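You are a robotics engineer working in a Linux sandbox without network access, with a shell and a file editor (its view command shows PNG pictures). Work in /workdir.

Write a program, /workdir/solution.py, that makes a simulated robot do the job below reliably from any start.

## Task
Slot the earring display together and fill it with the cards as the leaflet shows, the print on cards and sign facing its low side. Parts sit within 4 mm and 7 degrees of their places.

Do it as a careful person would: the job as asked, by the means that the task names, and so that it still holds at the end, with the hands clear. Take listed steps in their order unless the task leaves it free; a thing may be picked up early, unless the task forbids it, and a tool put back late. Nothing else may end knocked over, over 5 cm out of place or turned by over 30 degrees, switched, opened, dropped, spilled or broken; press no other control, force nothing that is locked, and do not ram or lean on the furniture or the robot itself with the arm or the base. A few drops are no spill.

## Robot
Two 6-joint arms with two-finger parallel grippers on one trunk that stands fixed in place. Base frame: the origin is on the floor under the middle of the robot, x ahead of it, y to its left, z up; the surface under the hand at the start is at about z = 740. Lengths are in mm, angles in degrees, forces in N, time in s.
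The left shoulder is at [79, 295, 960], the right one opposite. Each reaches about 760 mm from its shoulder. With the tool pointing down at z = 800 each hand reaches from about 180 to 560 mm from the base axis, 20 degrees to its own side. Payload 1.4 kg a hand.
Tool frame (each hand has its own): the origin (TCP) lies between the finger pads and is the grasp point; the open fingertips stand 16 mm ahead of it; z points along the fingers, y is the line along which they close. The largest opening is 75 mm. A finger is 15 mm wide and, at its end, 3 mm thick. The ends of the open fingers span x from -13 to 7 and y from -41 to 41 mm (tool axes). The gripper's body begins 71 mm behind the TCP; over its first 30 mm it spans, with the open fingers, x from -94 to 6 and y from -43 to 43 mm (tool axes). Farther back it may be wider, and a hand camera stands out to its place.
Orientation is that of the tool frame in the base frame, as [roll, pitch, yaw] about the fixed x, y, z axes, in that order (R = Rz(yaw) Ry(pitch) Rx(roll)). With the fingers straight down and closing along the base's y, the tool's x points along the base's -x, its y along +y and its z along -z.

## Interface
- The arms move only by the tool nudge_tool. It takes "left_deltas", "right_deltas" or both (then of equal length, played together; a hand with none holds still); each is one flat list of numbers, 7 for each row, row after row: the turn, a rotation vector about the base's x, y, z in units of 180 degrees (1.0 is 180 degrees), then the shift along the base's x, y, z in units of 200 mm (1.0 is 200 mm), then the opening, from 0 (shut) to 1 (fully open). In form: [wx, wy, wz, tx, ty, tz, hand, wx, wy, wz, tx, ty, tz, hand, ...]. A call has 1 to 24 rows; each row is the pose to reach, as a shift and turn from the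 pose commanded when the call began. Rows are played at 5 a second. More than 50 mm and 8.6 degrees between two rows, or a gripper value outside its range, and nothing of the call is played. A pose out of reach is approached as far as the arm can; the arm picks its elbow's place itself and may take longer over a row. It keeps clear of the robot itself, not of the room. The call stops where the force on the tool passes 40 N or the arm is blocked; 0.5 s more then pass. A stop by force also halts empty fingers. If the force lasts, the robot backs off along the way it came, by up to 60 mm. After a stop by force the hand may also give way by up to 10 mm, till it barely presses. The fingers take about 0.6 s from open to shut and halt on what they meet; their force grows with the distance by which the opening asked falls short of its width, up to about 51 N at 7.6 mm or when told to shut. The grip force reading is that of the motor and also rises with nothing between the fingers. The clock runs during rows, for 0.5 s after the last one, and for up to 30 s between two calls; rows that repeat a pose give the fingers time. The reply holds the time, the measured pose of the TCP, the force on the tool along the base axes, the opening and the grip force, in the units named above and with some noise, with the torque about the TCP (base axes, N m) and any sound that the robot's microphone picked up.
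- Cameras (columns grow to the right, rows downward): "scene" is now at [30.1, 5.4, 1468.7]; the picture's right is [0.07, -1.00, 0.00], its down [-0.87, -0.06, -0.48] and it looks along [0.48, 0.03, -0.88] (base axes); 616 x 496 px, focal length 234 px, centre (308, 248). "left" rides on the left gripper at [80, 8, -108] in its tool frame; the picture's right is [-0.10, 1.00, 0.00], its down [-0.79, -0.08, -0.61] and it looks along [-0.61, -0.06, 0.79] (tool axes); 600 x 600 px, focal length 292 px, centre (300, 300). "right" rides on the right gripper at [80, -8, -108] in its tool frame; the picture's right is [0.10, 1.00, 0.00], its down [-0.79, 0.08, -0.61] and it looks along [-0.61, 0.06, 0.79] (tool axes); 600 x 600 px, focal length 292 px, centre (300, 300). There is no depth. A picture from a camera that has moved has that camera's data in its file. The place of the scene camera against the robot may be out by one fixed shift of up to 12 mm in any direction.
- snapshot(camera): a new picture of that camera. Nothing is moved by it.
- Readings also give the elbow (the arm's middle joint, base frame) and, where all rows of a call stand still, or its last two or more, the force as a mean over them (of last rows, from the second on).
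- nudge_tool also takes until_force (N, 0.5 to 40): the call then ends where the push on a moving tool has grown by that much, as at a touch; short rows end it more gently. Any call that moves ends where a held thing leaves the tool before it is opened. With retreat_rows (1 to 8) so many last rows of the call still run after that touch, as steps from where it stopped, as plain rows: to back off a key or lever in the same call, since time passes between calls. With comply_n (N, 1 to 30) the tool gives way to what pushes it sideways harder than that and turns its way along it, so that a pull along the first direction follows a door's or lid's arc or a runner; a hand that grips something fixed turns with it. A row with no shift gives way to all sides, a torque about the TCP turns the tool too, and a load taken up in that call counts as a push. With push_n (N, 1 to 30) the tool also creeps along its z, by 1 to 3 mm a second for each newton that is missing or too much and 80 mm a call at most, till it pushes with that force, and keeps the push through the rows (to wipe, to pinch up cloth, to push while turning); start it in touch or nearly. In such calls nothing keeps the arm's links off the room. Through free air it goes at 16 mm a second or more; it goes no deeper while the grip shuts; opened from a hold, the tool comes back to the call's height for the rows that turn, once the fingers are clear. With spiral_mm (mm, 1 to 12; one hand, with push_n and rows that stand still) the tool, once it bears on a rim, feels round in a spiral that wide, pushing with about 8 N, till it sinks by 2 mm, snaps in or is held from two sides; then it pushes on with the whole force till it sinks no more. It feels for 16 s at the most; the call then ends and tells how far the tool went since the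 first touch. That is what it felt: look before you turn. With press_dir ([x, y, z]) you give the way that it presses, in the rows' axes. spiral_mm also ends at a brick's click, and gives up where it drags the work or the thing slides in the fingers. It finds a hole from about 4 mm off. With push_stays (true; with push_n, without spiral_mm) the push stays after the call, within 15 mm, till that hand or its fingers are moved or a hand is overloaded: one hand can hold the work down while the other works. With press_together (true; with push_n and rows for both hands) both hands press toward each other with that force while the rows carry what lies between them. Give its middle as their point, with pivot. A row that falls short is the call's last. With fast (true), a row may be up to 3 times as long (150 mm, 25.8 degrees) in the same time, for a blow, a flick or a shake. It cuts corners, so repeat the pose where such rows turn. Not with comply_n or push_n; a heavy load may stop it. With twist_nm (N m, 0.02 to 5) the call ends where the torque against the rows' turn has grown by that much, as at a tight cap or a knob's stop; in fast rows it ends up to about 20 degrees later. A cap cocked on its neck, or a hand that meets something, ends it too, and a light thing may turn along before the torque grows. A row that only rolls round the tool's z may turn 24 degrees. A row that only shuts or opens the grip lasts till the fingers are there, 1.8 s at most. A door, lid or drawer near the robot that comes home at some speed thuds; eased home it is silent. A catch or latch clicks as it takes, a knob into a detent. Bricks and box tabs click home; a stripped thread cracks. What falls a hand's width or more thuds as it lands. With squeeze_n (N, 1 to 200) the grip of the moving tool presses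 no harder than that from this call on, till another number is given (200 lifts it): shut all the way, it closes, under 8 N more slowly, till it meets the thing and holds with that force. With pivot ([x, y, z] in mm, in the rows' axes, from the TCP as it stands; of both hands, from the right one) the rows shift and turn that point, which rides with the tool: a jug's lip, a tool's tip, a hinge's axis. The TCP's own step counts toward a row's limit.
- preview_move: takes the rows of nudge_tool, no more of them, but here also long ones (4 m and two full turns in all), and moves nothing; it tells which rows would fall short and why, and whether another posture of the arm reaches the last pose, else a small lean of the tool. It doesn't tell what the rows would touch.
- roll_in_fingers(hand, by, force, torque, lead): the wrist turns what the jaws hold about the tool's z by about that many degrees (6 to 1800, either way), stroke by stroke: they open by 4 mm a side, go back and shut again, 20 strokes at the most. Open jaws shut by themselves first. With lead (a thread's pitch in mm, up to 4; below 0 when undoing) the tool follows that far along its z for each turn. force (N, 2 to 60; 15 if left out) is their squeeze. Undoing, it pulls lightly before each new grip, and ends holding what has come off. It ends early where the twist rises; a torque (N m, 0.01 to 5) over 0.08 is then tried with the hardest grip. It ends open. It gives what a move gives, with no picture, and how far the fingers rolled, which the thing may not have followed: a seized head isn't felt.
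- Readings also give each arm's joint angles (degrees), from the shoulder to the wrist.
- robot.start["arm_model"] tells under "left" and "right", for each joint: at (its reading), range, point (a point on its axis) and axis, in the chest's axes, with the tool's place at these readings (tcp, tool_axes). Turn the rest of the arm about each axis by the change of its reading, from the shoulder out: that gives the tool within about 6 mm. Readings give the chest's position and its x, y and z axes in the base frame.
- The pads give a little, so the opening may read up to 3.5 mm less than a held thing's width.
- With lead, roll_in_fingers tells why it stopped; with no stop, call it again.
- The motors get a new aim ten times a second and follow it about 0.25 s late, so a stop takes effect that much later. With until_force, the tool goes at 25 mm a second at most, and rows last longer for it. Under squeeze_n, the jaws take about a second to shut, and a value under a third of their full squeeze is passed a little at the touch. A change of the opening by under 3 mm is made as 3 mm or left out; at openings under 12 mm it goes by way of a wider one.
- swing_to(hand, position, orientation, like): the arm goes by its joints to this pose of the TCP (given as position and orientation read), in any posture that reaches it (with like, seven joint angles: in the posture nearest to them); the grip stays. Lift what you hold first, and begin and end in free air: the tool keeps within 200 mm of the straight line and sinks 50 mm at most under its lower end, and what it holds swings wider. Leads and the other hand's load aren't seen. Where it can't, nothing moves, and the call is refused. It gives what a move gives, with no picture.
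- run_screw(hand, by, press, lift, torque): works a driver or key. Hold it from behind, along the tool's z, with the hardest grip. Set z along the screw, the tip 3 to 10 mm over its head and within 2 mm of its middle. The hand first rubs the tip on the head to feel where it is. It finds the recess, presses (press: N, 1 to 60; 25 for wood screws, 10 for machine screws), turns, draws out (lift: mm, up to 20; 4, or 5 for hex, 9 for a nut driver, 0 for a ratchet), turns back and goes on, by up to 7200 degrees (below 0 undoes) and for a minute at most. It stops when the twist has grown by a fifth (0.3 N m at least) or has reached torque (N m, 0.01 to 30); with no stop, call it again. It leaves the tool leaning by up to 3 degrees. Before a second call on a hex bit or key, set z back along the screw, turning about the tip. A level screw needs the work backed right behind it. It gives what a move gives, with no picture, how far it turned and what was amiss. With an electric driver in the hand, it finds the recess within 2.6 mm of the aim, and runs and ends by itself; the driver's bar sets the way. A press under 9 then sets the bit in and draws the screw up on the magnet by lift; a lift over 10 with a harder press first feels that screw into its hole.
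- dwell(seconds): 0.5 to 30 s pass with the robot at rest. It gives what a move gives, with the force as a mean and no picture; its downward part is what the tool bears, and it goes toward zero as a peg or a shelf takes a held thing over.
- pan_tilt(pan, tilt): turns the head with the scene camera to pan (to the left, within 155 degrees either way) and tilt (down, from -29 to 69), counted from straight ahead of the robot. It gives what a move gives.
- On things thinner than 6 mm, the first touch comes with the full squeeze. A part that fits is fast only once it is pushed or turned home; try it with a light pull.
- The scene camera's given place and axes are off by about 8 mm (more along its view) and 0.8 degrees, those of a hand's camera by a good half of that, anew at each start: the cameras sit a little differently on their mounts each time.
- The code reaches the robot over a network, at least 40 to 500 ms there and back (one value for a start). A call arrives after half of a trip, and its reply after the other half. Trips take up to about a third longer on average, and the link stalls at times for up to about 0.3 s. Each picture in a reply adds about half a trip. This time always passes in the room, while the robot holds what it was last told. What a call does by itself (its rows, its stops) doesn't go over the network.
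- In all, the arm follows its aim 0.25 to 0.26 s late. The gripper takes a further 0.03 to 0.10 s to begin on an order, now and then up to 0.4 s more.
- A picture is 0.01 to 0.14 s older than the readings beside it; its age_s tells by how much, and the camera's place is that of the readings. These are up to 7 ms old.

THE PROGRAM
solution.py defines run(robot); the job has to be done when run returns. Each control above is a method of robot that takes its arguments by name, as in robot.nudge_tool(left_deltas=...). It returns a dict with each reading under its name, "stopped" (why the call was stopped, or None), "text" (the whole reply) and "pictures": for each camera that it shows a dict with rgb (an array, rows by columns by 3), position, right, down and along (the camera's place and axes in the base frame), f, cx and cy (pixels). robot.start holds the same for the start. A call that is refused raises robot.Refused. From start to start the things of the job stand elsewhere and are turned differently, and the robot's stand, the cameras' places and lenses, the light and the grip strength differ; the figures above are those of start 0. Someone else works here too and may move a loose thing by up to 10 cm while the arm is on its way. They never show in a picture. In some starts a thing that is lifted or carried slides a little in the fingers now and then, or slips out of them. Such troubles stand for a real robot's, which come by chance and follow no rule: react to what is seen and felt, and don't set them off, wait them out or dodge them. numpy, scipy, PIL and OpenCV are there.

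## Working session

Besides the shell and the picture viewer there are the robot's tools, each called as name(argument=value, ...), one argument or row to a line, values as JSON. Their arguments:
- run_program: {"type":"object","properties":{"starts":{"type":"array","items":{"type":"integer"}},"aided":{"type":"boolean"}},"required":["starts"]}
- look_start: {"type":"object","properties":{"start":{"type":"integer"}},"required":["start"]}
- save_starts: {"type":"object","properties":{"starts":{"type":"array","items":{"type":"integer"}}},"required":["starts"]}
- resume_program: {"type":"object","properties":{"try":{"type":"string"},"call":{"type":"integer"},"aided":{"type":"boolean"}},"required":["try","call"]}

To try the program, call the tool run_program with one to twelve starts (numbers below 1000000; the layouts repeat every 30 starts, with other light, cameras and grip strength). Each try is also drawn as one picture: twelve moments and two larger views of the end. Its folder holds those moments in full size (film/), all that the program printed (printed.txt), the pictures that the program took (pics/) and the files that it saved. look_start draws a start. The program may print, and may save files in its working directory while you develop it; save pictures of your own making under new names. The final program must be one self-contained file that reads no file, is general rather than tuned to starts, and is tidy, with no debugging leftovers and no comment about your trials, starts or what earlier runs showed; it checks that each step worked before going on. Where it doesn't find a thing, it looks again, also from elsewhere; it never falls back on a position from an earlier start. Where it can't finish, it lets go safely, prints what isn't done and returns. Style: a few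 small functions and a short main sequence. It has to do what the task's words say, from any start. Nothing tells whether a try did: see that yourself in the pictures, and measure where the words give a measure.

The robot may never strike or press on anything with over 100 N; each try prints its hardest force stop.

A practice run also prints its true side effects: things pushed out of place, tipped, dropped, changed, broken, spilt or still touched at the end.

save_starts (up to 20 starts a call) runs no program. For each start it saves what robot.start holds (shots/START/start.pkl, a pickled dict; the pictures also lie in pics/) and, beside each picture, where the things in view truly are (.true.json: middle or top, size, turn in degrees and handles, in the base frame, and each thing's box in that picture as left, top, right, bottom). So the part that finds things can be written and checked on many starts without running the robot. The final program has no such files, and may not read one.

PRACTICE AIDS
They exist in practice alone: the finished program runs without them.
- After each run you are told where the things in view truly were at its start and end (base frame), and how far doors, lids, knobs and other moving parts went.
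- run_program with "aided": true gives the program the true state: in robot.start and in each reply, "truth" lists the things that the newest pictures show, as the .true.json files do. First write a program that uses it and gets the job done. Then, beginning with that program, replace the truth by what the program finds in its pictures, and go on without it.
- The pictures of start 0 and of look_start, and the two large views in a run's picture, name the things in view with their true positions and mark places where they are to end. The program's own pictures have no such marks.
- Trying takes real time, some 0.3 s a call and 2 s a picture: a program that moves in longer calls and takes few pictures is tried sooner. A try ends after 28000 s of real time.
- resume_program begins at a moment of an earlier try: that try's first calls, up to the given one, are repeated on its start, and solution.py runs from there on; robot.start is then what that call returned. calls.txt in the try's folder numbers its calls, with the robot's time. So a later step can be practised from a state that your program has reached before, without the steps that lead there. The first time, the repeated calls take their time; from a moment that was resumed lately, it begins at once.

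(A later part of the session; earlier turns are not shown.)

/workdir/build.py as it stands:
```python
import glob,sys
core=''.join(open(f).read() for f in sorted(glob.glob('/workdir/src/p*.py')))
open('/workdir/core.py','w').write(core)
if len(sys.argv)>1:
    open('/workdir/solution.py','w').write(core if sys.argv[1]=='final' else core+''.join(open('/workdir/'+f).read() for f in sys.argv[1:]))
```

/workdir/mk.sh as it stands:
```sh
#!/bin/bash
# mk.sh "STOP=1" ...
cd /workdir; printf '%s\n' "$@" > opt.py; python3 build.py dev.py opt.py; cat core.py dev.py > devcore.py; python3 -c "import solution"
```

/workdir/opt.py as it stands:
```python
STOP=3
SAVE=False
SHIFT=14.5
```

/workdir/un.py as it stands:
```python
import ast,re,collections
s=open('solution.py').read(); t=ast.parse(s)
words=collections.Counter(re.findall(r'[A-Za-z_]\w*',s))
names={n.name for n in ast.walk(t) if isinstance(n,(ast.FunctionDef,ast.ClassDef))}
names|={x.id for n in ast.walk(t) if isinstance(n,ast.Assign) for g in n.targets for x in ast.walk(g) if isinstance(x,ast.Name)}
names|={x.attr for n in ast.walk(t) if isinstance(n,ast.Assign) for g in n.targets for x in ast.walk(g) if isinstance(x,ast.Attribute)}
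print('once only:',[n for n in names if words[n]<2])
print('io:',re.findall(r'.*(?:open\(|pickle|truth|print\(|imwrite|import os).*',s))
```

run_program(
  starts=[175,172,145,142,115,112],
)

```text
start 175: the program ran to its end; ended at 399 s after 200 calls; force stops 0; side effects: none; picture: runs/057_start175/film.png
truly, at the start (base frame, mm): display base middle [477.0, -23.0, 751.0], turned -39.0 degrees; stepped side middle [452.0, -281.0, 834.0], turned -96.0 degrees; stepped side middle [447.0, -332.0, 834.0], turned -96.0 degrees; slotted rail middle [258.0, 240.0, 749.0], turned -90.0 degrees; slotted rail middle [243.0, -28.0, 749.0], turned 100.0 degrees; slotted rail middle [308.0, 101.0, 749.0], turned -90.0 degrees; green earring card middle [507.0, 279.0, 775.0], turned -87.0 degrees; green earring card middle [446.0, 342.0, 775.0], turned -87.0 degrees; green earring card middle [568.0, 215.0, 775.0], turned -87.0 degrees; yellow earring card middle [452.0, 210.0, 775.0], turned -87.0 degrees; yellow earring card middle [562.0, 347.0, 775.0], turned -87.0 degrees; yellow earring card middle [504.0, 344.0, 775.0], turned -87.0 degrees; red earring card middle [565.0, 281.0, 775.0], turned -87.0 degrees; red earring card middle [510.0, 213.0, 775.0], turned -87.0 degrees; red earring card middle [449.0, 276.0, 775.0], turned -87.0 degrees; blue sign middle [457.0, -229.0, 768.0], turned 174.0 degrees
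truly, at the end (base frame, mm): display base middle [419.0, -18.0, 751.0], turned -93.0 degrees; stepped side middle [423.0, 82.0, 836.0], turned -93.0 degrees; stepped side middle [414.0, -118.0, 836.0], turned -93.0 degrees; slotted rail middle [258.0, 240.0, 749.0], turned -90.0 degrees; slotted rail middle [243.0, -28.0, 749.0], turned 100.0 degrees; slotted rail middle [342.0, 259.0, 749.0], turned 84.0 degrees; green earring card middle [568.0, 215.0, 775.0], turned -87.0 degrees; blue sign middle [457.0, -229.0, 768.0], turned 174.0 degrees; panel holder middle [452.0, -281.0, 749.0], turned -96.0 degrees; card holder middle [511.0, 279.0, 748.0], turned -87.0 degrees; leaflet middle [761.0, -70.0, 873.0], turned -91.0 degrees; yellow bangle middle [444.0, -514.0, 744.0], turned 113.0 degrees; black roll cap middle [357.0, -514.0, 747.0], turned 90.0 degrees; red bangle middle [531.0, -514.0, 744.0], turned 163.0 degrees

start 172: the program ran to its end; ended at 437 s after 192 calls; force stops 0; side effects: none; picture: runs/057_start172/film.png
truly, at the start (base frame, mm): display base middle [407.0, -73.0, 751.0], turned 83.0 degrees; stepped side middle [363.0, -312.0, 834.0], turned -85.0 degrees; stepped side middle [367.0, -364.0, 834.0], turned -85.0 degrees; slotted rail middle [267.0, 301.0, 749.0], turned 67.0 degrees; slotted rail middle [183.0, -130.0, 749.0], turned 101.0 degrees; slotted rail middle [262.0, 53.0, 749.0], turned -84.0 degrees; green earring card middle [454.0, 200.0, 775.0], turned -108.0 degrees; green earring card middle [420.0, 281.0, 775.0], turned -108.0 degrees; green earring card middle [488.0, 119.0, 775.0], turned -108.0 degrees; yellow earring card middle [378.0, 155.0, 775.0], turned -108.0 degrees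; yellow earring card middle [530.0, 244.0, 775.0], turned -108.0 degrees; yellow earring card middle [475.0, 262.0, 775.0], turned -108.0 degrees; red earring card middle [509.0, 181.0, 775.0], turned -108.0 degrees; red earring card middle [433.0, 137.0, 775.0], turned -108.0 degrees; red earring card middle [399.0, 218.0, 775.0], turned -108.0 degrees; blue sign middle [359.0, -260.0, 768.0], turned -175.0 degrees
truly, at the end (base frame, mm): display base middle [406.0, -85.0, 751.0], turned 94.0 degrees; stepped side middle [400.0, 14.0, 836.0], turned -86.0 degrees; stepped side middle [412.0, -186.0, 836.0], turned -86.0 degrees; slotted rail middle [267.0, 301.0, 749.0], turned 67.0 degrees; slotted rail middle [213.0, -121.0, 749.0], turned 104.0 degrees; slotted rail middle [262.0, 53.0, 749.0], turned -84.0 degrees; green earring card middle [454.0, 200.0, 775.0], turned -108.0 degrees; green earring card middle [420.0, 281.0, 775.0], turned -108.0 degrees; green earring card middle [488.0, 119.0, 775.0], turned -108.0 degrees; yellow earring card middle [378.0, 155.0, 775.0], turned -108.0 degrees; yellow earring card middle [475.0, 262.0, 775.0], turned -108.0 degrees; red earring card middle [509.0, 181.0, 775.0], turned -108.0 degrees; red earring card middle [433.0, 137.0, 775.0], turned -108.0 degrees; red earring card middle [399.0, 218.0, 775.0], turned -108.0 degrees; blue sign middle [359.0, -260.0, 768.0], turned -176.0 degrees; panel holder middle [363.0, -312.0, 749.0], turned -86.0 degrees

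start 145: the program ran to its end; ended at 511 s after 298 calls; force stops 0; side effects: none; picture: runs/057_start145/film.png
truly, at the start (base frame, mm): display base middle [477.0, -23.0, 751.0], turned -39.0 degrees; stepped side middle [452.0, -281.0, 834.0], turned -96.0 degrees; stepped side middle [447.0, -332.0, 834.0], turned -96.0 degrees; slotted rail middle [258.0, 240.0, 749.0], turned -90.0 degrees; slotted rail middle [243.0, -28.0, 749.0], turned 100.0 degrees; slotted rail middle [308.0, 101.0, 749.0], turned -90.0 degrees; green earring card middle [507.0, 279.0, 775.0], turned -87.0 degrees; green earring card middle [446.0, 342.0, 775.0], turned -87.0 degrees; green earring card middle [568.0, 215.0, 775.0], turned -87.0 degrees; yellow earring card middle [452.0, 210.0, 775.0], turned -87.0 degrees; yellow earring card middle [562.0, 347.0, 775.0], turned -87.0 degrees; yellow earring card middle [504.0, 344.0, 775.0], turned -87.0 degrees; red earring card middle [565.0, 281.0, 775.0], turned -87.0 degrees; red earring card middle [510.0, 213.0, 775.0], turned -87.0 degrees; red earring card middle [449.0, 276.0, 775.0], turned -87.0 degrees; blue sign middle [457.0, -229.0, 768.0], turned 174.0 degrees
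truly, at the end (base frame, mm): display base middle [390.0, -29.0, 751.0], turned -82.0 degrees; stepped side middle [375.0, 69.0, 836.0], turned -82.0 degrees; stepped side middle [404.0, -128.0, 836.0], turned -81.0 degrees; slotted rail middle [258.0, 240.0, 749.0], turned -90.0 degrees; slotted rail middle [243.0, -28.0, 749.0], turned 100.0 degrees; slotted rail middle [329.0, 237.0, 749.0], turned 97.0 degrees; green earring card middle [568.0, 215.0, 775.0], turned -87.0 degrees; yellow earring card middle [452.0, 210.0, 775.0], turned -87.0 degrees; yellow earring card middle [562.0, 347.0, 775.0], turned -87.0 degrees; red earring card middle [565.0, 281.0, 775.0], turned -87.0 degrees; red earring card middle [510.0, 213.0, 775.0], turned -87.0 degrees; blue sign middle [457.0, -229.0, 768.0], turned 174.0 degrees; panel holder middle [452.0, -281.0, 749.0], turned -96.0 degrees; card holder middle [511.0, 279.0, 748.0], turned -87.0 degrees; leaflet middle [761.0, -70.0, 873.0], turned -91.0 degrees; yellow bangle middle [444.0, -514.0, 744.0], turned 113.0 degrees

start 142: the program ran to its end; ended at 414 s after 197 calls; force stops 0; side effects: none; picture: runs/057_start142/film.png
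truly, at the start (base frame, mm): display base middle [407.0, -73.0, 751.0], turned 83.0 degrees; stepped side middle [363.0, -312.0, 834.0], turned -85.0 degrees; stepped side middle [367.0, -364.0, 834.0], turned -85.0 degrees; slotted rail middle [267.0, 301.0, 749.0], turned 67.0 degrees; slotted rail middle [183.0, -130.0, 749.0], turned 101.0 degrees; slotted rail middle [262.0, 53.0, 749.0], turned -84.0 degrees; green earring card middle [454.0, 200.0, 775.0], turned -108.0 degrees; green earring card middle [420.0, 281.0, 775.0], turned -108.0 degrees; green earring card middle [488.0, 119.0, 775.0], turned -108.0 degrees; yellow earring card middle [378.0, 155.0, 775.0], turned -108.0 degrees; yellow earring card middle [530.0, 244.0, 775.0], turned -108.0 degrees; yellow earring card middle [475.0, 262.0, 775.0], turned -108.0 degrees; red earring card middle [509.0, 181.0, 775.0], turned -108.0 degrees; red earring card middle [433.0, 137.0, 775.0], turned -108.0 degrees; red earring card middle [399.0, 218.0, 775.0], turned -108.0 degrees; blue sign middle [359.0, -260.0, 768.0], turned -175.0 degrees
truly, at the end (base frame, mm): display base middle [393.0, -87.0, 751.0], turned 87.0 degrees; stepped side middle [398.0, 13.0, 836.0], turned -93.0 degrees; stepped side middle [387.0, -186.0, 836.0], turned -93.0 degrees; slotted rail middle [267.0, 301.0, 749.0], turned 67.0 degrees; slotted rail middle [214.0, -121.0, 749.0], turned 100.0 degrees; slotted rail middle [262.0, 53.0, 749.0], turned -84.0 degrees; green earring card middle [420.0, 281.0, 775.0], turned -108.0 degrees; green earring card middle [488.0, 119.0, 775.0], turned -108.0 degrees; yellow earring card middle [378.0, 155.0, 775.0], turned -108.0 degrees; red earring card middle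 [433.0, 137.0, 775.0], turned -108.0 degrees; red earring card middle [399.0, 218.0, 775.0], turned -108.0 degrees; blue sign middle [359.0, -260.0, 768.0], turned -176.0 degrees; panel holder middle [363.0, -312.0, 749.0], turned -86.0 degrees; card holder middle [457.0, 199.0, 748.0], turned -108.0 degrees; leaflet middle [691.0, -141.0, 873.0], turned -90.0 degrees; yellow bangle middle [394.0, -564.0, 744.0], turned 113.0 degrees

start 115: the program ran to its end; ended at 346 s after 192 calls; force stops 0; side effects: none; picture: runs/057_start115/film.png
truly, at the start (base frame, mm): display base middle [477.0, -23.0, 751.0], turned -39.0 degrees; stepped side middle [452.0, -281.0, 834.0], turned -96.0 degrees; stepped side middle [447.0, -332.0, 834.0], turned -96.0 degrees; slotted rail middle [258.0, 240.0, 749.0], turned -90.0 degrees; slotted rail middle [243.0, -28.0, 749.0], turned 100.0 degrees; slotted rail middle [308.0, 101.0, 749.0], turned -90.0 degrees; green earring card middle [507.0, 279.0, 775.0], turned -87.0 degrees; green earring card middle [446.0, 342.0, 775.0], turned -87.0 degrees; green earring card middle [568.0, 215.0, 775.0], turned -87.0 degrees; yellow earring card middle [452.0, 210.0, 775.0], turned -87.0 degrees; yellow earring card middle [562.0, 347.0, 775.0], turned -87.0 degrees; yellow earring card middle [504.0, 344.0, 775.0], turned -87.0 degrees; red earring card middle [565.0, 281.0, 775.0], turned -87.0 degrees; red earring card middle [510.0, 213.0, 775.0], turned -87.0 degrees; red earring card middle [449.0, 276.0, 775.0], turned -87.0 degrees; blue sign middle [457.0, -229.0, 768.0], turned 174.0 degrees
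truly, at the end (base frame, mm): display base middle [434.0, -48.0, 751.0], turned -95.0 degrees; stepped side middle [442.0, 52.0, 836.0], turned -95.0 degrees; stepped side middle [425.0, -147.0, 836.0], turned -95.0 degrees; slotted rail middle [258.0, 240.0, 749.0], turned -90.0 degrees; slotted rail middle [243.0, -28.0, 749.0], turned 100.0 degrees; slotted rail middle [330.0, 155.0, 749.0], turned 64.0 degrees; green earring card middle [507.0, 279.0, 775.0], turned -87.0 degrees; green earring card middle [446.0, 342.0, 775.0], turned -87.0 degrees; green earring card middle [568.0, 215.0, 775.0], turned -87.0 degrees; yellow earring card middle [452.0, 210.0, 775.0], turned -87.0 degrees; yellow earring card middle [504.0, 344.0, 775.0], turned -87.0 degrees; red earring card middle [510.0, 213.0, 775.0], turned -87.0 degrees; red earring card middle [449.0, 276.0, 775.0], turned -87.0 degrees; blue sign middle [457.0, -229.0, 768.0], turned 174.0 degrees; panel holder middle [452.0, -281.0, 749.0], turned -96.0 degrees; card holder middle [511.0, 279.0, 748.0], turned -87.0 degrees

start 112: the program ran to its end; ended at 867 s after 382 calls; force stops 0; side effects: none; picture: runs/057_start112/film.png
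truly, at the start (base frame, mm): display base middle [407.0, -73.0, 751.0], turned 82.0 degrees; stepped side middle [363.0, -312.0, 834.0], turned -86.0 degrees; stepped side middle [367.0, -364.0, 834.0], turned -86.0 degrees; slotted rail middle [267.0, 301.0, 749.0], turned 67.0 degrees; slotted rail middle [183.0, -130.0, 749.0], turned 101.0 degrees; slotted rail middle [262.0, 53.0, 749.0], turned -84.0 degrees; green earring card middle [454.0, 200.0, 775.0], turned -108.0 degrees; green earring card middle [420.0, 280.0, 775.0], turned -108.0 degrees; green earring card middle [488.0, 119.0, 775.0], turned -108.0 degrees; yellow earring card middle [378.0, 155.0, 775.0], turned -108.0 degrees; yellow earring card middle [530.0, 244.0, 775.0], turned -108.0 degrees; yellow earring card middle [475.0, 262.0, 775.0], turned -108.0 degrees; red earring card middle [509.0, 181.0, 775.0], turned -108.0 degrees; red earring card middle [433.0, 137.0, 775.0], turned -108.0 degrees; red earring card middle [399.0, 218.0, 775.0], turned -108.0 degrees; blue sign middle [359.0, -260.0, 768.0], turned -176.0 degrees
truly, at the end (base frame, mm): display base middle [354.0, -88.0, 751.0], turned 86.0 degrees; stepped side middle [361.0, 13.0, 836.0], turned -94.0 degrees; stepped side middle [347.0, -187.0, 836.0], turned -94.0 degrees; slotted rail middle [267.0, 301.0, 749.0], turned 67.0 degrees; slotted rail middle [215.0, -121.0, 749.0], turned 102.0 degrees; slotted rail middle [352.0, 337.0, 749.0], turned 72.0 degrees; green earring card middle [454.0, 200.0, 775.0], turned -108.0 degrees; green earring card middle [488.0, 119.0, 775.0], turned -108.0 degrees; yellow earring card middle [378.0, 155.0, 775.0], turned -108.0 degrees; yellow earring card middle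 [530.0, 244.0, 775.0], turned -108.0 degrees; red earring card middle [509.0, 181.0, 775.0], turned -108.0 degrees; red earring card middle [433.0, 137.0, 775.0], turned -108.0 degrees; blue sign middle [359.0, -260.0, 768.0], turned -176.0 degrees; panel holder middle [363.0, -312.0, 749.0], turned -86.0 degrees; leaflet middle [691.0, -141.0, 873.0], turned -90.0 degrees; card holder middle [457.0, 198.0, 748.0], turned -108.0 degrees
```

```bash
cd /workdir && cp final_052.py solution.py; for d in runs/057_*; do echo == $d; sed -n '/SHIFTED/,$p' $d/log.txt | grep -cE "DOWN"; grep -E -B1 "TROUBLE|REFIND" $d/log.txt | cut -c1-150 | head -12; done
```

```text
== runs/057_start112
1
right_p
  TROUBLE the left arm was stopped: stopped in row 5 (left hand): the held thing left the tool; the commanded pose is now the measured one
--
 115 t309 look right base71 holder72 stand70 rail*63 sign61
  REFIND take_up [0.1 -0.6 0.1]
--
 135 t365 look left base73 holder64 rail82 rail64 rail*61
  TROUBLE no way to look at the rail
--
 207 t563 pinch rail left True w17.5/18 F[-1.5 1.1 -0.5]
  TROUBLE the right arm fell short
== runs/057_start115
1
== runs/057_start142
1
== runs/057_start145
3
 263 t469 look left base67 stand65 rail78 side66 side*61 sign57
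  REFIND insert [19.9 0.1 0.2]
== runs/057_start172
1
== runs/057_start175
1
```

```bash
cd /workdir && cp -r src src_057; mkdir -p keep053; rm -rf runs/*/pics; ./mk.sh STOP=99 SAVE=False 'SLIP={CARD:.14,SIDE:.2,RAIL:.08,SIGN:.3}'
```

```text
(no output)
```

run_program(
  starts=[163,164,165,166,167,168],
)

```text
start 163: the program ran to its end; ended at 2871 s after 1696 calls; force stops 0; side effects: none; picture: runs/058_start163/film.png
truly, at the start (base frame, mm): display base middle [397.0, -9.0, 751.0], turned -22.0 degrees; stepped side middle [403.0, -247.0, 834.0], turned -81.0 degrees; stepped side middle [412.0, -298.0, 834.0], turned -81.0 degrees; slotted rail middle [396.0, 425.0, 749.0], turned -174.0 degrees; slotted rail middle [171.0, -57.0, 749.0], turned -89.0 degrees; slotted rail middle [232.0, 271.0, 749.0], turned 94.0 degrees; green earring card middle [368.0, 235.0, 775.0], turned -88.0 degrees; green earring card middle [307.0, 298.0, 775.0], turned -88.0 degrees; green earring card middle [428.0, 171.0, 775.0], turned -88.0 degrees; yellow earring card middle [312.0, 167.0, 775.0], turned -88.0 degrees; yellow earring card middle [423.0, 303.0, 775.0], turned -88.0 degrees; yellow earring card middle [365.0, 301.0, 775.0], turned -88.0 degrees; red earring card middle [426.0, 237.0, 775.0], turned -88.0 degrees; red earring card middle [370.0, 169.0, 775.0], turned -88.0 degrees; red earring card middle [310.0, 232.0, 775.0], turned -88.0 degrees; blue sign middle [395.0, -195.0, 768.0], turned -171.0 degrees
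truly, at the end (base frame, mm): display base middle [391.0, -27.0, 751.0], turned -90.0 degrees; stepped side middle [391.0, 71.0, 836.0], turned -90.0 degrees; stepped side middle [391.0, -127.0, 836.0], turned -90.0 degrees; slotted rail middle [427.0, -28.0, 841.0], turned 90.0 degrees; slotted rail middle [339.0, -27.0, 781.0], turned -90.0 degrees; slotted rail middle [383.0, -28.0, 811.0], turned 90.0 degrees; green earring card middle [335.0, -27.0, 809.0], turned -90.0 degrees; green earring card middle [337.0, 35.0, 809.0], turned -90.0 degrees; green earring card middle [339.0, -89.0, 809.0], turned -90.0 degrees; yellow earring card middle [379.0, -90.0, 839.0], turned -90.0 degrees; yellow earring card middle [379.0, -28.0, 839.0], turned -90.0 degrees; yellow earring card middle [383.0, 35.0, 839.0], turned -90.0 degrees; red earring card middle [424.0, -90.0, 869.0], turned -90.0 degrees; red earring card middle [424.0, 34.0, 869.0], turned -90.0 degrees; red earring card middle [423.0, -28.0, 869.0], turned -90.0 degrees; blue sign middle [453.0, -27.0, 932.0], turned -90.0 degrees
done t 2871 real 2947 []

start 164: the program ran to its end; ended at 2397 s after 1305 calls; force stops 0; side effects: none; picture: runs/058_start164/film.png
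truly, at the start (base frame, mm): display base middle [384.0, -53.0, 751.0], turned -89.0 degrees; stepped side middle [410.0, -308.0, 834.0], turned -112.0 degrees; stepped side middle [391.0, -357.0, 834.0], turned -112.0 degrees; slotted rail middle [275.0, 214.0, 749.0], turned 110.0 degrees; slotted rail middle [219.0, -28.0, 749.0], turned -94.0 degrees; slotted rail middle [578.0, -15.0, 749.0], turned 111.0 degrees; green earring card middle [426.0, 200.0, 775.0], turned -90.0 degrees; green earring card middle [368.0, 266.0, 775.0], turned -90.0 degrees; green earring card middle [484.0, 134.0, 775.0], turned -90.0 degrees; yellow earring card middle [368.0, 134.0, 775.0], turned -90.0 degrees; yellow earring card middle [484.0, 266.0, 775.0], turned -90.0 degrees; yellow earring card middle [426.0, 266.0, 775.0], turned -90.0 degrees; red earring card middle [484.0, 200.0, 775.0], turned -90.0 degrees; red earring card middle [426.0, 134.0, 775.0], turned -90.0 degrees; red earring card middle [368.0, 200.0, 775.0], turned -90.0 degrees; blue sign middle [429.0, -260.0, 768.0], turned 158.0 degrees
truly, at the end (base frame, mm): display base middle [383.0, -55.0, 751.0], turned -93.0 degrees; stepped side middle [389.0, 44.0, 836.0], turned -93.0 degrees; stepped side middle [378.0, -153.0, 836.0], turned -93.0 degrees; slotted rail middle [375.0, -54.0, 811.0], turned 87.0 degrees; slotted rail middle [419.0, -56.0, 841.0], turned -93.0 degrees; slotted rail middle [331.0, -51.0, 781.0], turned -93.0 degrees; green earring card middle [331.0, 11.0, 809.0], turned -93.0 degrees; green earring card middle [327.0, -51.0, 809.0], turned -93.0 degrees; green earring card middle [324.0, -113.0, 809.0], turned -93.0 degrees; yellow earring card middle [367.0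, -115.0, 839.0], turned -93.0 degrees; yellow earring card middle [375.0, 8.0, 839.0], turned -93.0 degrees; yellow earring card middle [373.0, -54.0, 839.0], turned -93.0 degrees; red earring card middle [420.0, 6.0, 869.0], turned -93.0 degrees; red earring card middle [419.0, -57.0, 869.0], turned -93.0 degrees; red earring card middle [412.0, -118.0, 869.0], turned -93.0 degrees; blue sign middle [445.0, -57.0, 932.0], turned -93.0 degrees
done t 2397 real 2405 []

start 165: the program ran to its end; ended at 2924 s after 1531 calls; force stops 0; side effects: none; picture: runs/058_start165/film.png
truly, at the start (base frame, mm): display base middle [536.0, -134.0, 751.0], turned -163.0 degrees; stepped side middle [519.0, -364.0, 834.0], turned -83.0 degrees; stepped side middle [525.0, -416.0, 834.0], turned -83.0 degrees; slotted rail middle [284.0, 145.0, 749.0], turned -85.0 degrees; slotted rail middle [293.0, -180.0, 749.0], turned -91.0 degrees; slotted rail middle [368.0, 42.0, 749.0], turned -91.0 degrees; green earring card middle [518.0, 125.0, 775.0], turned -69.0 degrees; green earring card middle [440.0, 165.0, 775.0], turned -69.0 degrees; green earring card middle [596.0, 85.0, 775.0], turned -69.0 degrees; yellow earring card middle [488.0, 42.0, 775.0], turned -69.0 degrees; yellow earring card middle [548.0, 208.0, 775.0], turned -69.0 degrees; yellow earring card middle [494.0, 186.0, 775.0], turned -69.0 degrees; red earring card middle [572.0, 146.0, 775.0], turned -69.0 degrees; red earring card middle [542.0, 64.0, 775.0], turned -69.0 degrees; red earring card middle [464.0, 104.0, 775.0], turned -69.0 degrees; blue sign middle [513.0, -313.0, 768.0], turned -173.0 degrees
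truly, at the end (base frame, mm): display base middle [379.0, -140.0, 751.0], turned -98.0 degrees; stepped side middle [392.0, -40.0, 836.0], turned -98.0 degrees; stepped side middle [365.0, -239.0, 836.0], turned -97.0 degrees; slotted rail middle [414.0, -144.0, 841.0], turned -98.0 degrees; slotted rail middle [371.0, -138.0, 811.0], turned -98.0 degrees; slotted rail middle [327.0, -133.0, 781.0], turned -98.0 degrees; green earring card middle [335.0, -71.0, 809.0], turned -98.0 degrees; green earring card middle [325.0, -132.0, 809.0], turned -98.0 degrees; green earring card middle [315.0, -193.0, 809.0], turned -98.0 degrees; yellow earring card middle [377.0, -76.0, 839.0], turned -97.0 degrees; yellow earring card middle [360.0, -199.0, 839.0], turned -98.0 degrees; yellow earring card middle [366.0, -138.0, 839.0], turned -98.0 degrees; red earring card middle [412.0, -144.0, 869.0], turned -98.0 degrees; red earring card middle [402.0, -205.0, 869.0], turned -98.0 degrees; red earring card middle [419.0, -82.0, 869.0], turned -98.0 degrees; blue sign middle [440.0, -148.0, 932.0], turned -98.0 degrees
done t 2923 real 2941 []

start 166: the program ran to its end; ended at 2435 s after 1437 calls; force stops 0; side effects: none; picture: runs/058_start166/film.png
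truly, at the start (base frame, mm): display base middle [510.0, -66.0, 751.0], turned -83.0 degrees; stepped side middle [554.0, -296.0, 834.0], turned -89.0 degrees; stepped side middle [555.0, -348.0, 834.0], turned -89.0 degrees; slotted rail middle [301.0, 203.0, 749.0], turned -85.0 degrees; slotted rail middle [274.0, -43.0, 749.0], turned -83.0 degrees; slotted rail middle [348.0, 72.0, 749.0], turned -89.0 degrees; green earring card middle [542.0, 209.0, 775.0], turned -114.0 degrees; green earring card middle [517.0, 293.0, 775.0], turned -114.0 degrees; green earring card middle [568.0, 125.0, 775.0], turned -114.0 degrees; yellow earring card middle [462.0, 172.0, 775.0], turned -114.0 degrees; yellow earring card middle [622.0, 245.0, 775.0], turned -114.0 degrees; yellow earring card middle [569.0, 269.0, 775.0], turned -114.0 degrees; red earring card middle [595.0, 185.0, 775.0], turned -114.0 degrees; red earring card middle [515.0, 148.0, 775.0], turned -114.0 degrees; red earring card middle [489.0, 233.0, 775.0], turned -114.0 degrees; blue sign middle [553.0, -244.0, 768.0], turned -179.0 degrees
truly, at the end (base frame, mm): display base middle [366.0, -38.0, 751.0], turned -82.0 degrees; stepped side middle [353.0, 61.0, 836.0], turned -82.0 degrees; stepped side middle [380.0, -135.0, 836.0], turned -82.0 degrees; slotted rail middle [402.0, -32.0, 841.0], turned -82.0 degrees; slotted rail middle [358.0, -38.0, 812.0], turned -82.0 degrees; slotted rail middle [315.0, -45.0, 781.0], turned 98.0 degrees; green earring card middle [311.0, -45.0, 809.0], turned -82.0 degrees; green earring card middle [302.0, 16.0, 809.0], turned -82.0 degrees; green earring card middle [319.0, -106.0, 809.0], turned -82.0 degrees; yellow earring card middle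 [363.0, -100.0, 840.0], turned -82.0 degrees; yellow earring card middle [354.0, -39.0, 839.0], turned -82.0 degrees; yellow earring card middle [346.0, 23.0, 839.0], turned -82.0 degrees; red earring card middle [408.0, -94.0, 869.0], turned -82.0 degrees; red earring card middle [398.0, -32.0, 869.0], turned -82.0 degrees; red earring card middle [391.0, 29.0, 869.0], turned -82.0 degrees; blue sign middle [427.0, -26.0, 932.0], turned -82.0 degrees
done t 2434 real 2647 []

start 167: the program ran to its end; ended at 2549 s after 1489 calls; force stops 0; side effects: none; picture: runs/058_start167/film.png
truly, at the start (base frame, mm): display base middle [516.0, -67.0, 751.0], turned 35.0 degrees; stepped side middle [548.0, -300.0, 834.0], turned -92.0 degrees; stepped side middle [546.0, -352.0, 834.0], turned -92.0 degrees; slotted rail middle [289.0, 227.0, 749.0], turned -87.0 degrees; slotted rail middle [290.0, -247.0, 749.0], turned -100.0 degrees; slotted rail middle [344.0, 47.0, 749.0], turned -89.0 degrees; green earring card middle [522.0, 235.0, 775.0], turned -117.0 degrees; green earring card middle [500.0, 320.0, 775.0], turned -117.0 degrees; green earring card middle [543.0, 149.0, 775.0], turned -117.0 degrees; yellow earring card middle [440.0, 202.0, 775.0], turned -117.0 degrees; yellow earring card middle [604.0, 267.0, 775.0], turned -117.0 degrees; yellow earring card middle [552.0, 293.0, 775.0], turned -117.0 degrees; red earring card middle [573.0, 208.0, 775.0], turned -117.0 degrees; red earring card middle [491.0, 176.0, 775.0], turned -117.0 degrees; red earring card middle [470.0, 261.0, 775.0], turned -117.0 degrees; blue sign middle [550.0, -248.0, 768.0], turned 178.0 degrees
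truly, at the end (base frame, mm): display base middle [364.0, -59.0, 751.0], turned 69.0 degrees; stepped side middle [399.0, 34.0, 836.0], turned -111.0 degrees; stepped side middle [329.0, -152.0, 836.0], turned -111.0 degrees; slotted rail middle [315.0, -41.0, 781.0], turned 69.0 degrees; slotted rail middle [398.0, -72.0, 841.0], turned 69.0 degrees; slotted rail middle [357.0, -56.0, 813.0], turned -111.0 degrees; green earring card middle [312.0, -39.0, 809.0], turned -111.0 degrees; green earring card middle [335.0, 19.0, 809.0], turned -111.0 degrees; green earring card middle [293.0, -98.0, 809.0], turned -111.0 degrees; yellow earring card middle [333.0, -113.0, 842.0], turned -111.0 degrees; yellow earring card middle [375.0, 4.0, 839.0], turned -111.0 degrees; yellow earring card middle [353.0, -54.0, 840.0], turned -111.0 degrees; red earring card middle [396.0, -70.0, 869.0], turned -111.0 degrees; red earring card middle [416.0, -13.0, 869.0], turned -111.0 degrees; red earring card middle [374.0, -128.0, 869.0], turned -110.0 degrees; blue sign middle [423.0, -80.0, 932.0], turned -111.0 degrees
done t 2548 real 2729 []

start 168: the program ran to its end; ended at 2904 s after 1437 calls; force stops 0; side effects: none; picture: runs/058_start168/film.png
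truly, at the start (base frame, mm): display base middle [505.0, -94.0, 751.0], turned 76.0 degrees; stepped side middle [424.0, -374.0, 834.0], turned -89.0 degrees; stepped side middle [425.0, -426.0, 834.0], turned -89.0 degrees; slotted rail middle [303.0, 130.0, 749.0], turned -91.0 degrees; slotted rail middle [311.0, -138.0, 749.0], turned -97.0 degrees; slotted rail middle [363.0, 120.0, 749.0], turned 95.0 degrees; green earring card middle [489.0, 183.0, 775.0], turned -83.0 degrees; green earring card middle [423.0, 242.0, 775.0], turned -83.0 degrees; green earring card middle [555.0, 125.0, 775.0], turned -83.0 degrees; yellow earring card middle [440.0, 111.0, 775.0], turned -83.0 degrees; yellow earring card middle [538.0, 256.0, 775.0], turned -83.0 degrees; yellow earring card middle [481.0, 249.0, 775.0], turned -83.0 degrees; red earring card middle [547.0, 190.0, 775.0], turned -83.0 degrees; red earring card middle [497.0, 118.0, 775.0], turned -83.0 degrees; red earring card middle [431.0, 176.0, 775.0], turned -83.0 degrees; blue sign middle [424.0, -322.0, 768.0], turned -179.0 degrees
truly, at the end (base frame, mm): display base middle [430.0, -98.0, 751.0], turned 85.0 degrees; stepped side middle [439.0, 0.0, 836.0], turned -95.0 degrees; stepped side middle [421.0, -198.0, 836.0], turned -95.0 degrees; slotted rail middle [422.0, -98.0, 811.0], turned -95.0 degrees; slotted rail middle [466.0, -102.0, 841.0], turned -95.0 degrees; slotted rail middle [378.0, -93.0, 781.0], turned 85.0 degrees; green earring card middle [368.0, -154.0, 809.0], turned -95.0 degrees; green earring card middle [381.0, -31.0, 809.0], turned -95.0 degrees; green earring card middle [376.0, -93.0, 809.0], turned -95.0 degrees; yellow earring card middle [414.0,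 -160.0, 839.0], turned -96.0 degrees; yellow earring card middle [428.0, -36.0, 839.0], turned -95.0 degrees; yellow earring card middle [421.0, -97.0, 839.0], turned -95.0 degrees; red earring card middle [464.0, -102.0, 869.0], turned -95.0 degrees; red earring card middle [458.0, -164.0, 869.0], turned -95.0 degrees; red earring card middle [468.0, -40.0, 869.0], turned -95.0 degrees; blue sign middle [492.0, -103.0, 932.0], turned -95.0 degrees
done t 2903 real 2834 []
```

```bash
cd /workdir && cp final_052.py solution.py; for d in runs/058_*; do echo == $d; grep -E "TROUBLE|REFIND|FUSE" $d/log.txt | grep -v INJECTED | cut -c1-90 | uniq -c | head -24; done
```

```text
== runs/058_start163
      1   TROUBLE the rail does not sit right
      1   TROUBLE the left arm was stopped: stopped in row 7 (left hand): the held thing left the 
      1   REFIND take_up [-0.7 -0.2 -0.1]
      1   FUSE red card 194
      1   REFIND take_up [0.5 0.2 -0.0]
      1   TROUBLE the left arm cannot go that far
      1   TROUBLE the green card could not be taken
      1   REFIND take_up [-0.3 -0.6 -0.0]
== runs/058_start164
      1   FUSE red card 198
      1   REFIND take_up [-0.3 -0.1 -0.0]
      1   FUSE red card 284
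      1   TROUBLE the left arm was stopped: stopped in row 4 (left hand): the held thing left the 
      2   TROUBLE the red card could not be picked up
      1   REFIND take_up [-0.1 0.3 0.1]
      1   FUSE red card 267
      1   REFIND take_up [-1.5 0.3 0.1]
== runs/058_start165
      1   TROUBLE no way to look at the base
      1   FUSE yellow card 279
      1   REFIND take_up [-0.2 -0.2 0.0]
      1   TROUBLE the right arm was stopped: stopped in row 2 (left hand): the held thing left the
      1   FUSE sign 291
      1   REFIND take_up [0.3 1.3 0.2]
== runs/058_start166
      1   FUSE side 297
      1   REFIND take_up [0.7 -0.1 0.0]
      1   FUSE red card 342
      1   REFIND take_up [-1.2 -0.6 0.1]
      1   TROUBLE the left arm was stopped: stopped in row 10 (left hand): the held thing left the
      1   REFIND take_up [0.6 -1.2 0.2]
      1   TROUBLE the right arm fell short
== runs/058_start167
      1   FUSE side 155
      1   REFIND take_up [-0.0 -0.2 -0.0]
      1   TROUBLE the left arm was stopped: stopped in row 13 (left hand): the held thing left the
      1   FUSE yellow card 249
      1   REFIND take_up [0.1 -0.4 -0.0]
      2   TROUBLE the right arm cannot go that far
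== runs/058_start168
      1   FUSE side 297
      1   TROUBLE no way to look at the side
      1   REFIND take_up [-0.3 0.5 -0.0]
      2   TROUBLE the left arm was stopped: stopped in row 4 (left hand): the held thing left the 
      1   REFIND take_up [-0.6 0.1 0.1]
```

```bash
cd /workdir && rm -rf runs/*/pics; diff -r src src_057 && python3 build.py final && python3 un.py | cut -c1-60; cp solution.py final_057.py; diff final_052.py solution.py
```

```text
once only: []
io: ['def footprint(place, shape, border):', '              
1612a1613,1618
>     def refind(self, eye):
>         """Look afresh at where the display stands, as it may have been dragged along."""
>         self.watch(eye, self.base, elsewhere=True)
>         self.touch(self.base, 10)
>         self.look(self.view(eye))
> 
1678a1685,1686
>             if attempt in (2, 4):
>                 self.refind(self.other(arm))
1953a1962
>         self.refind(self.other(plan.arm))
```

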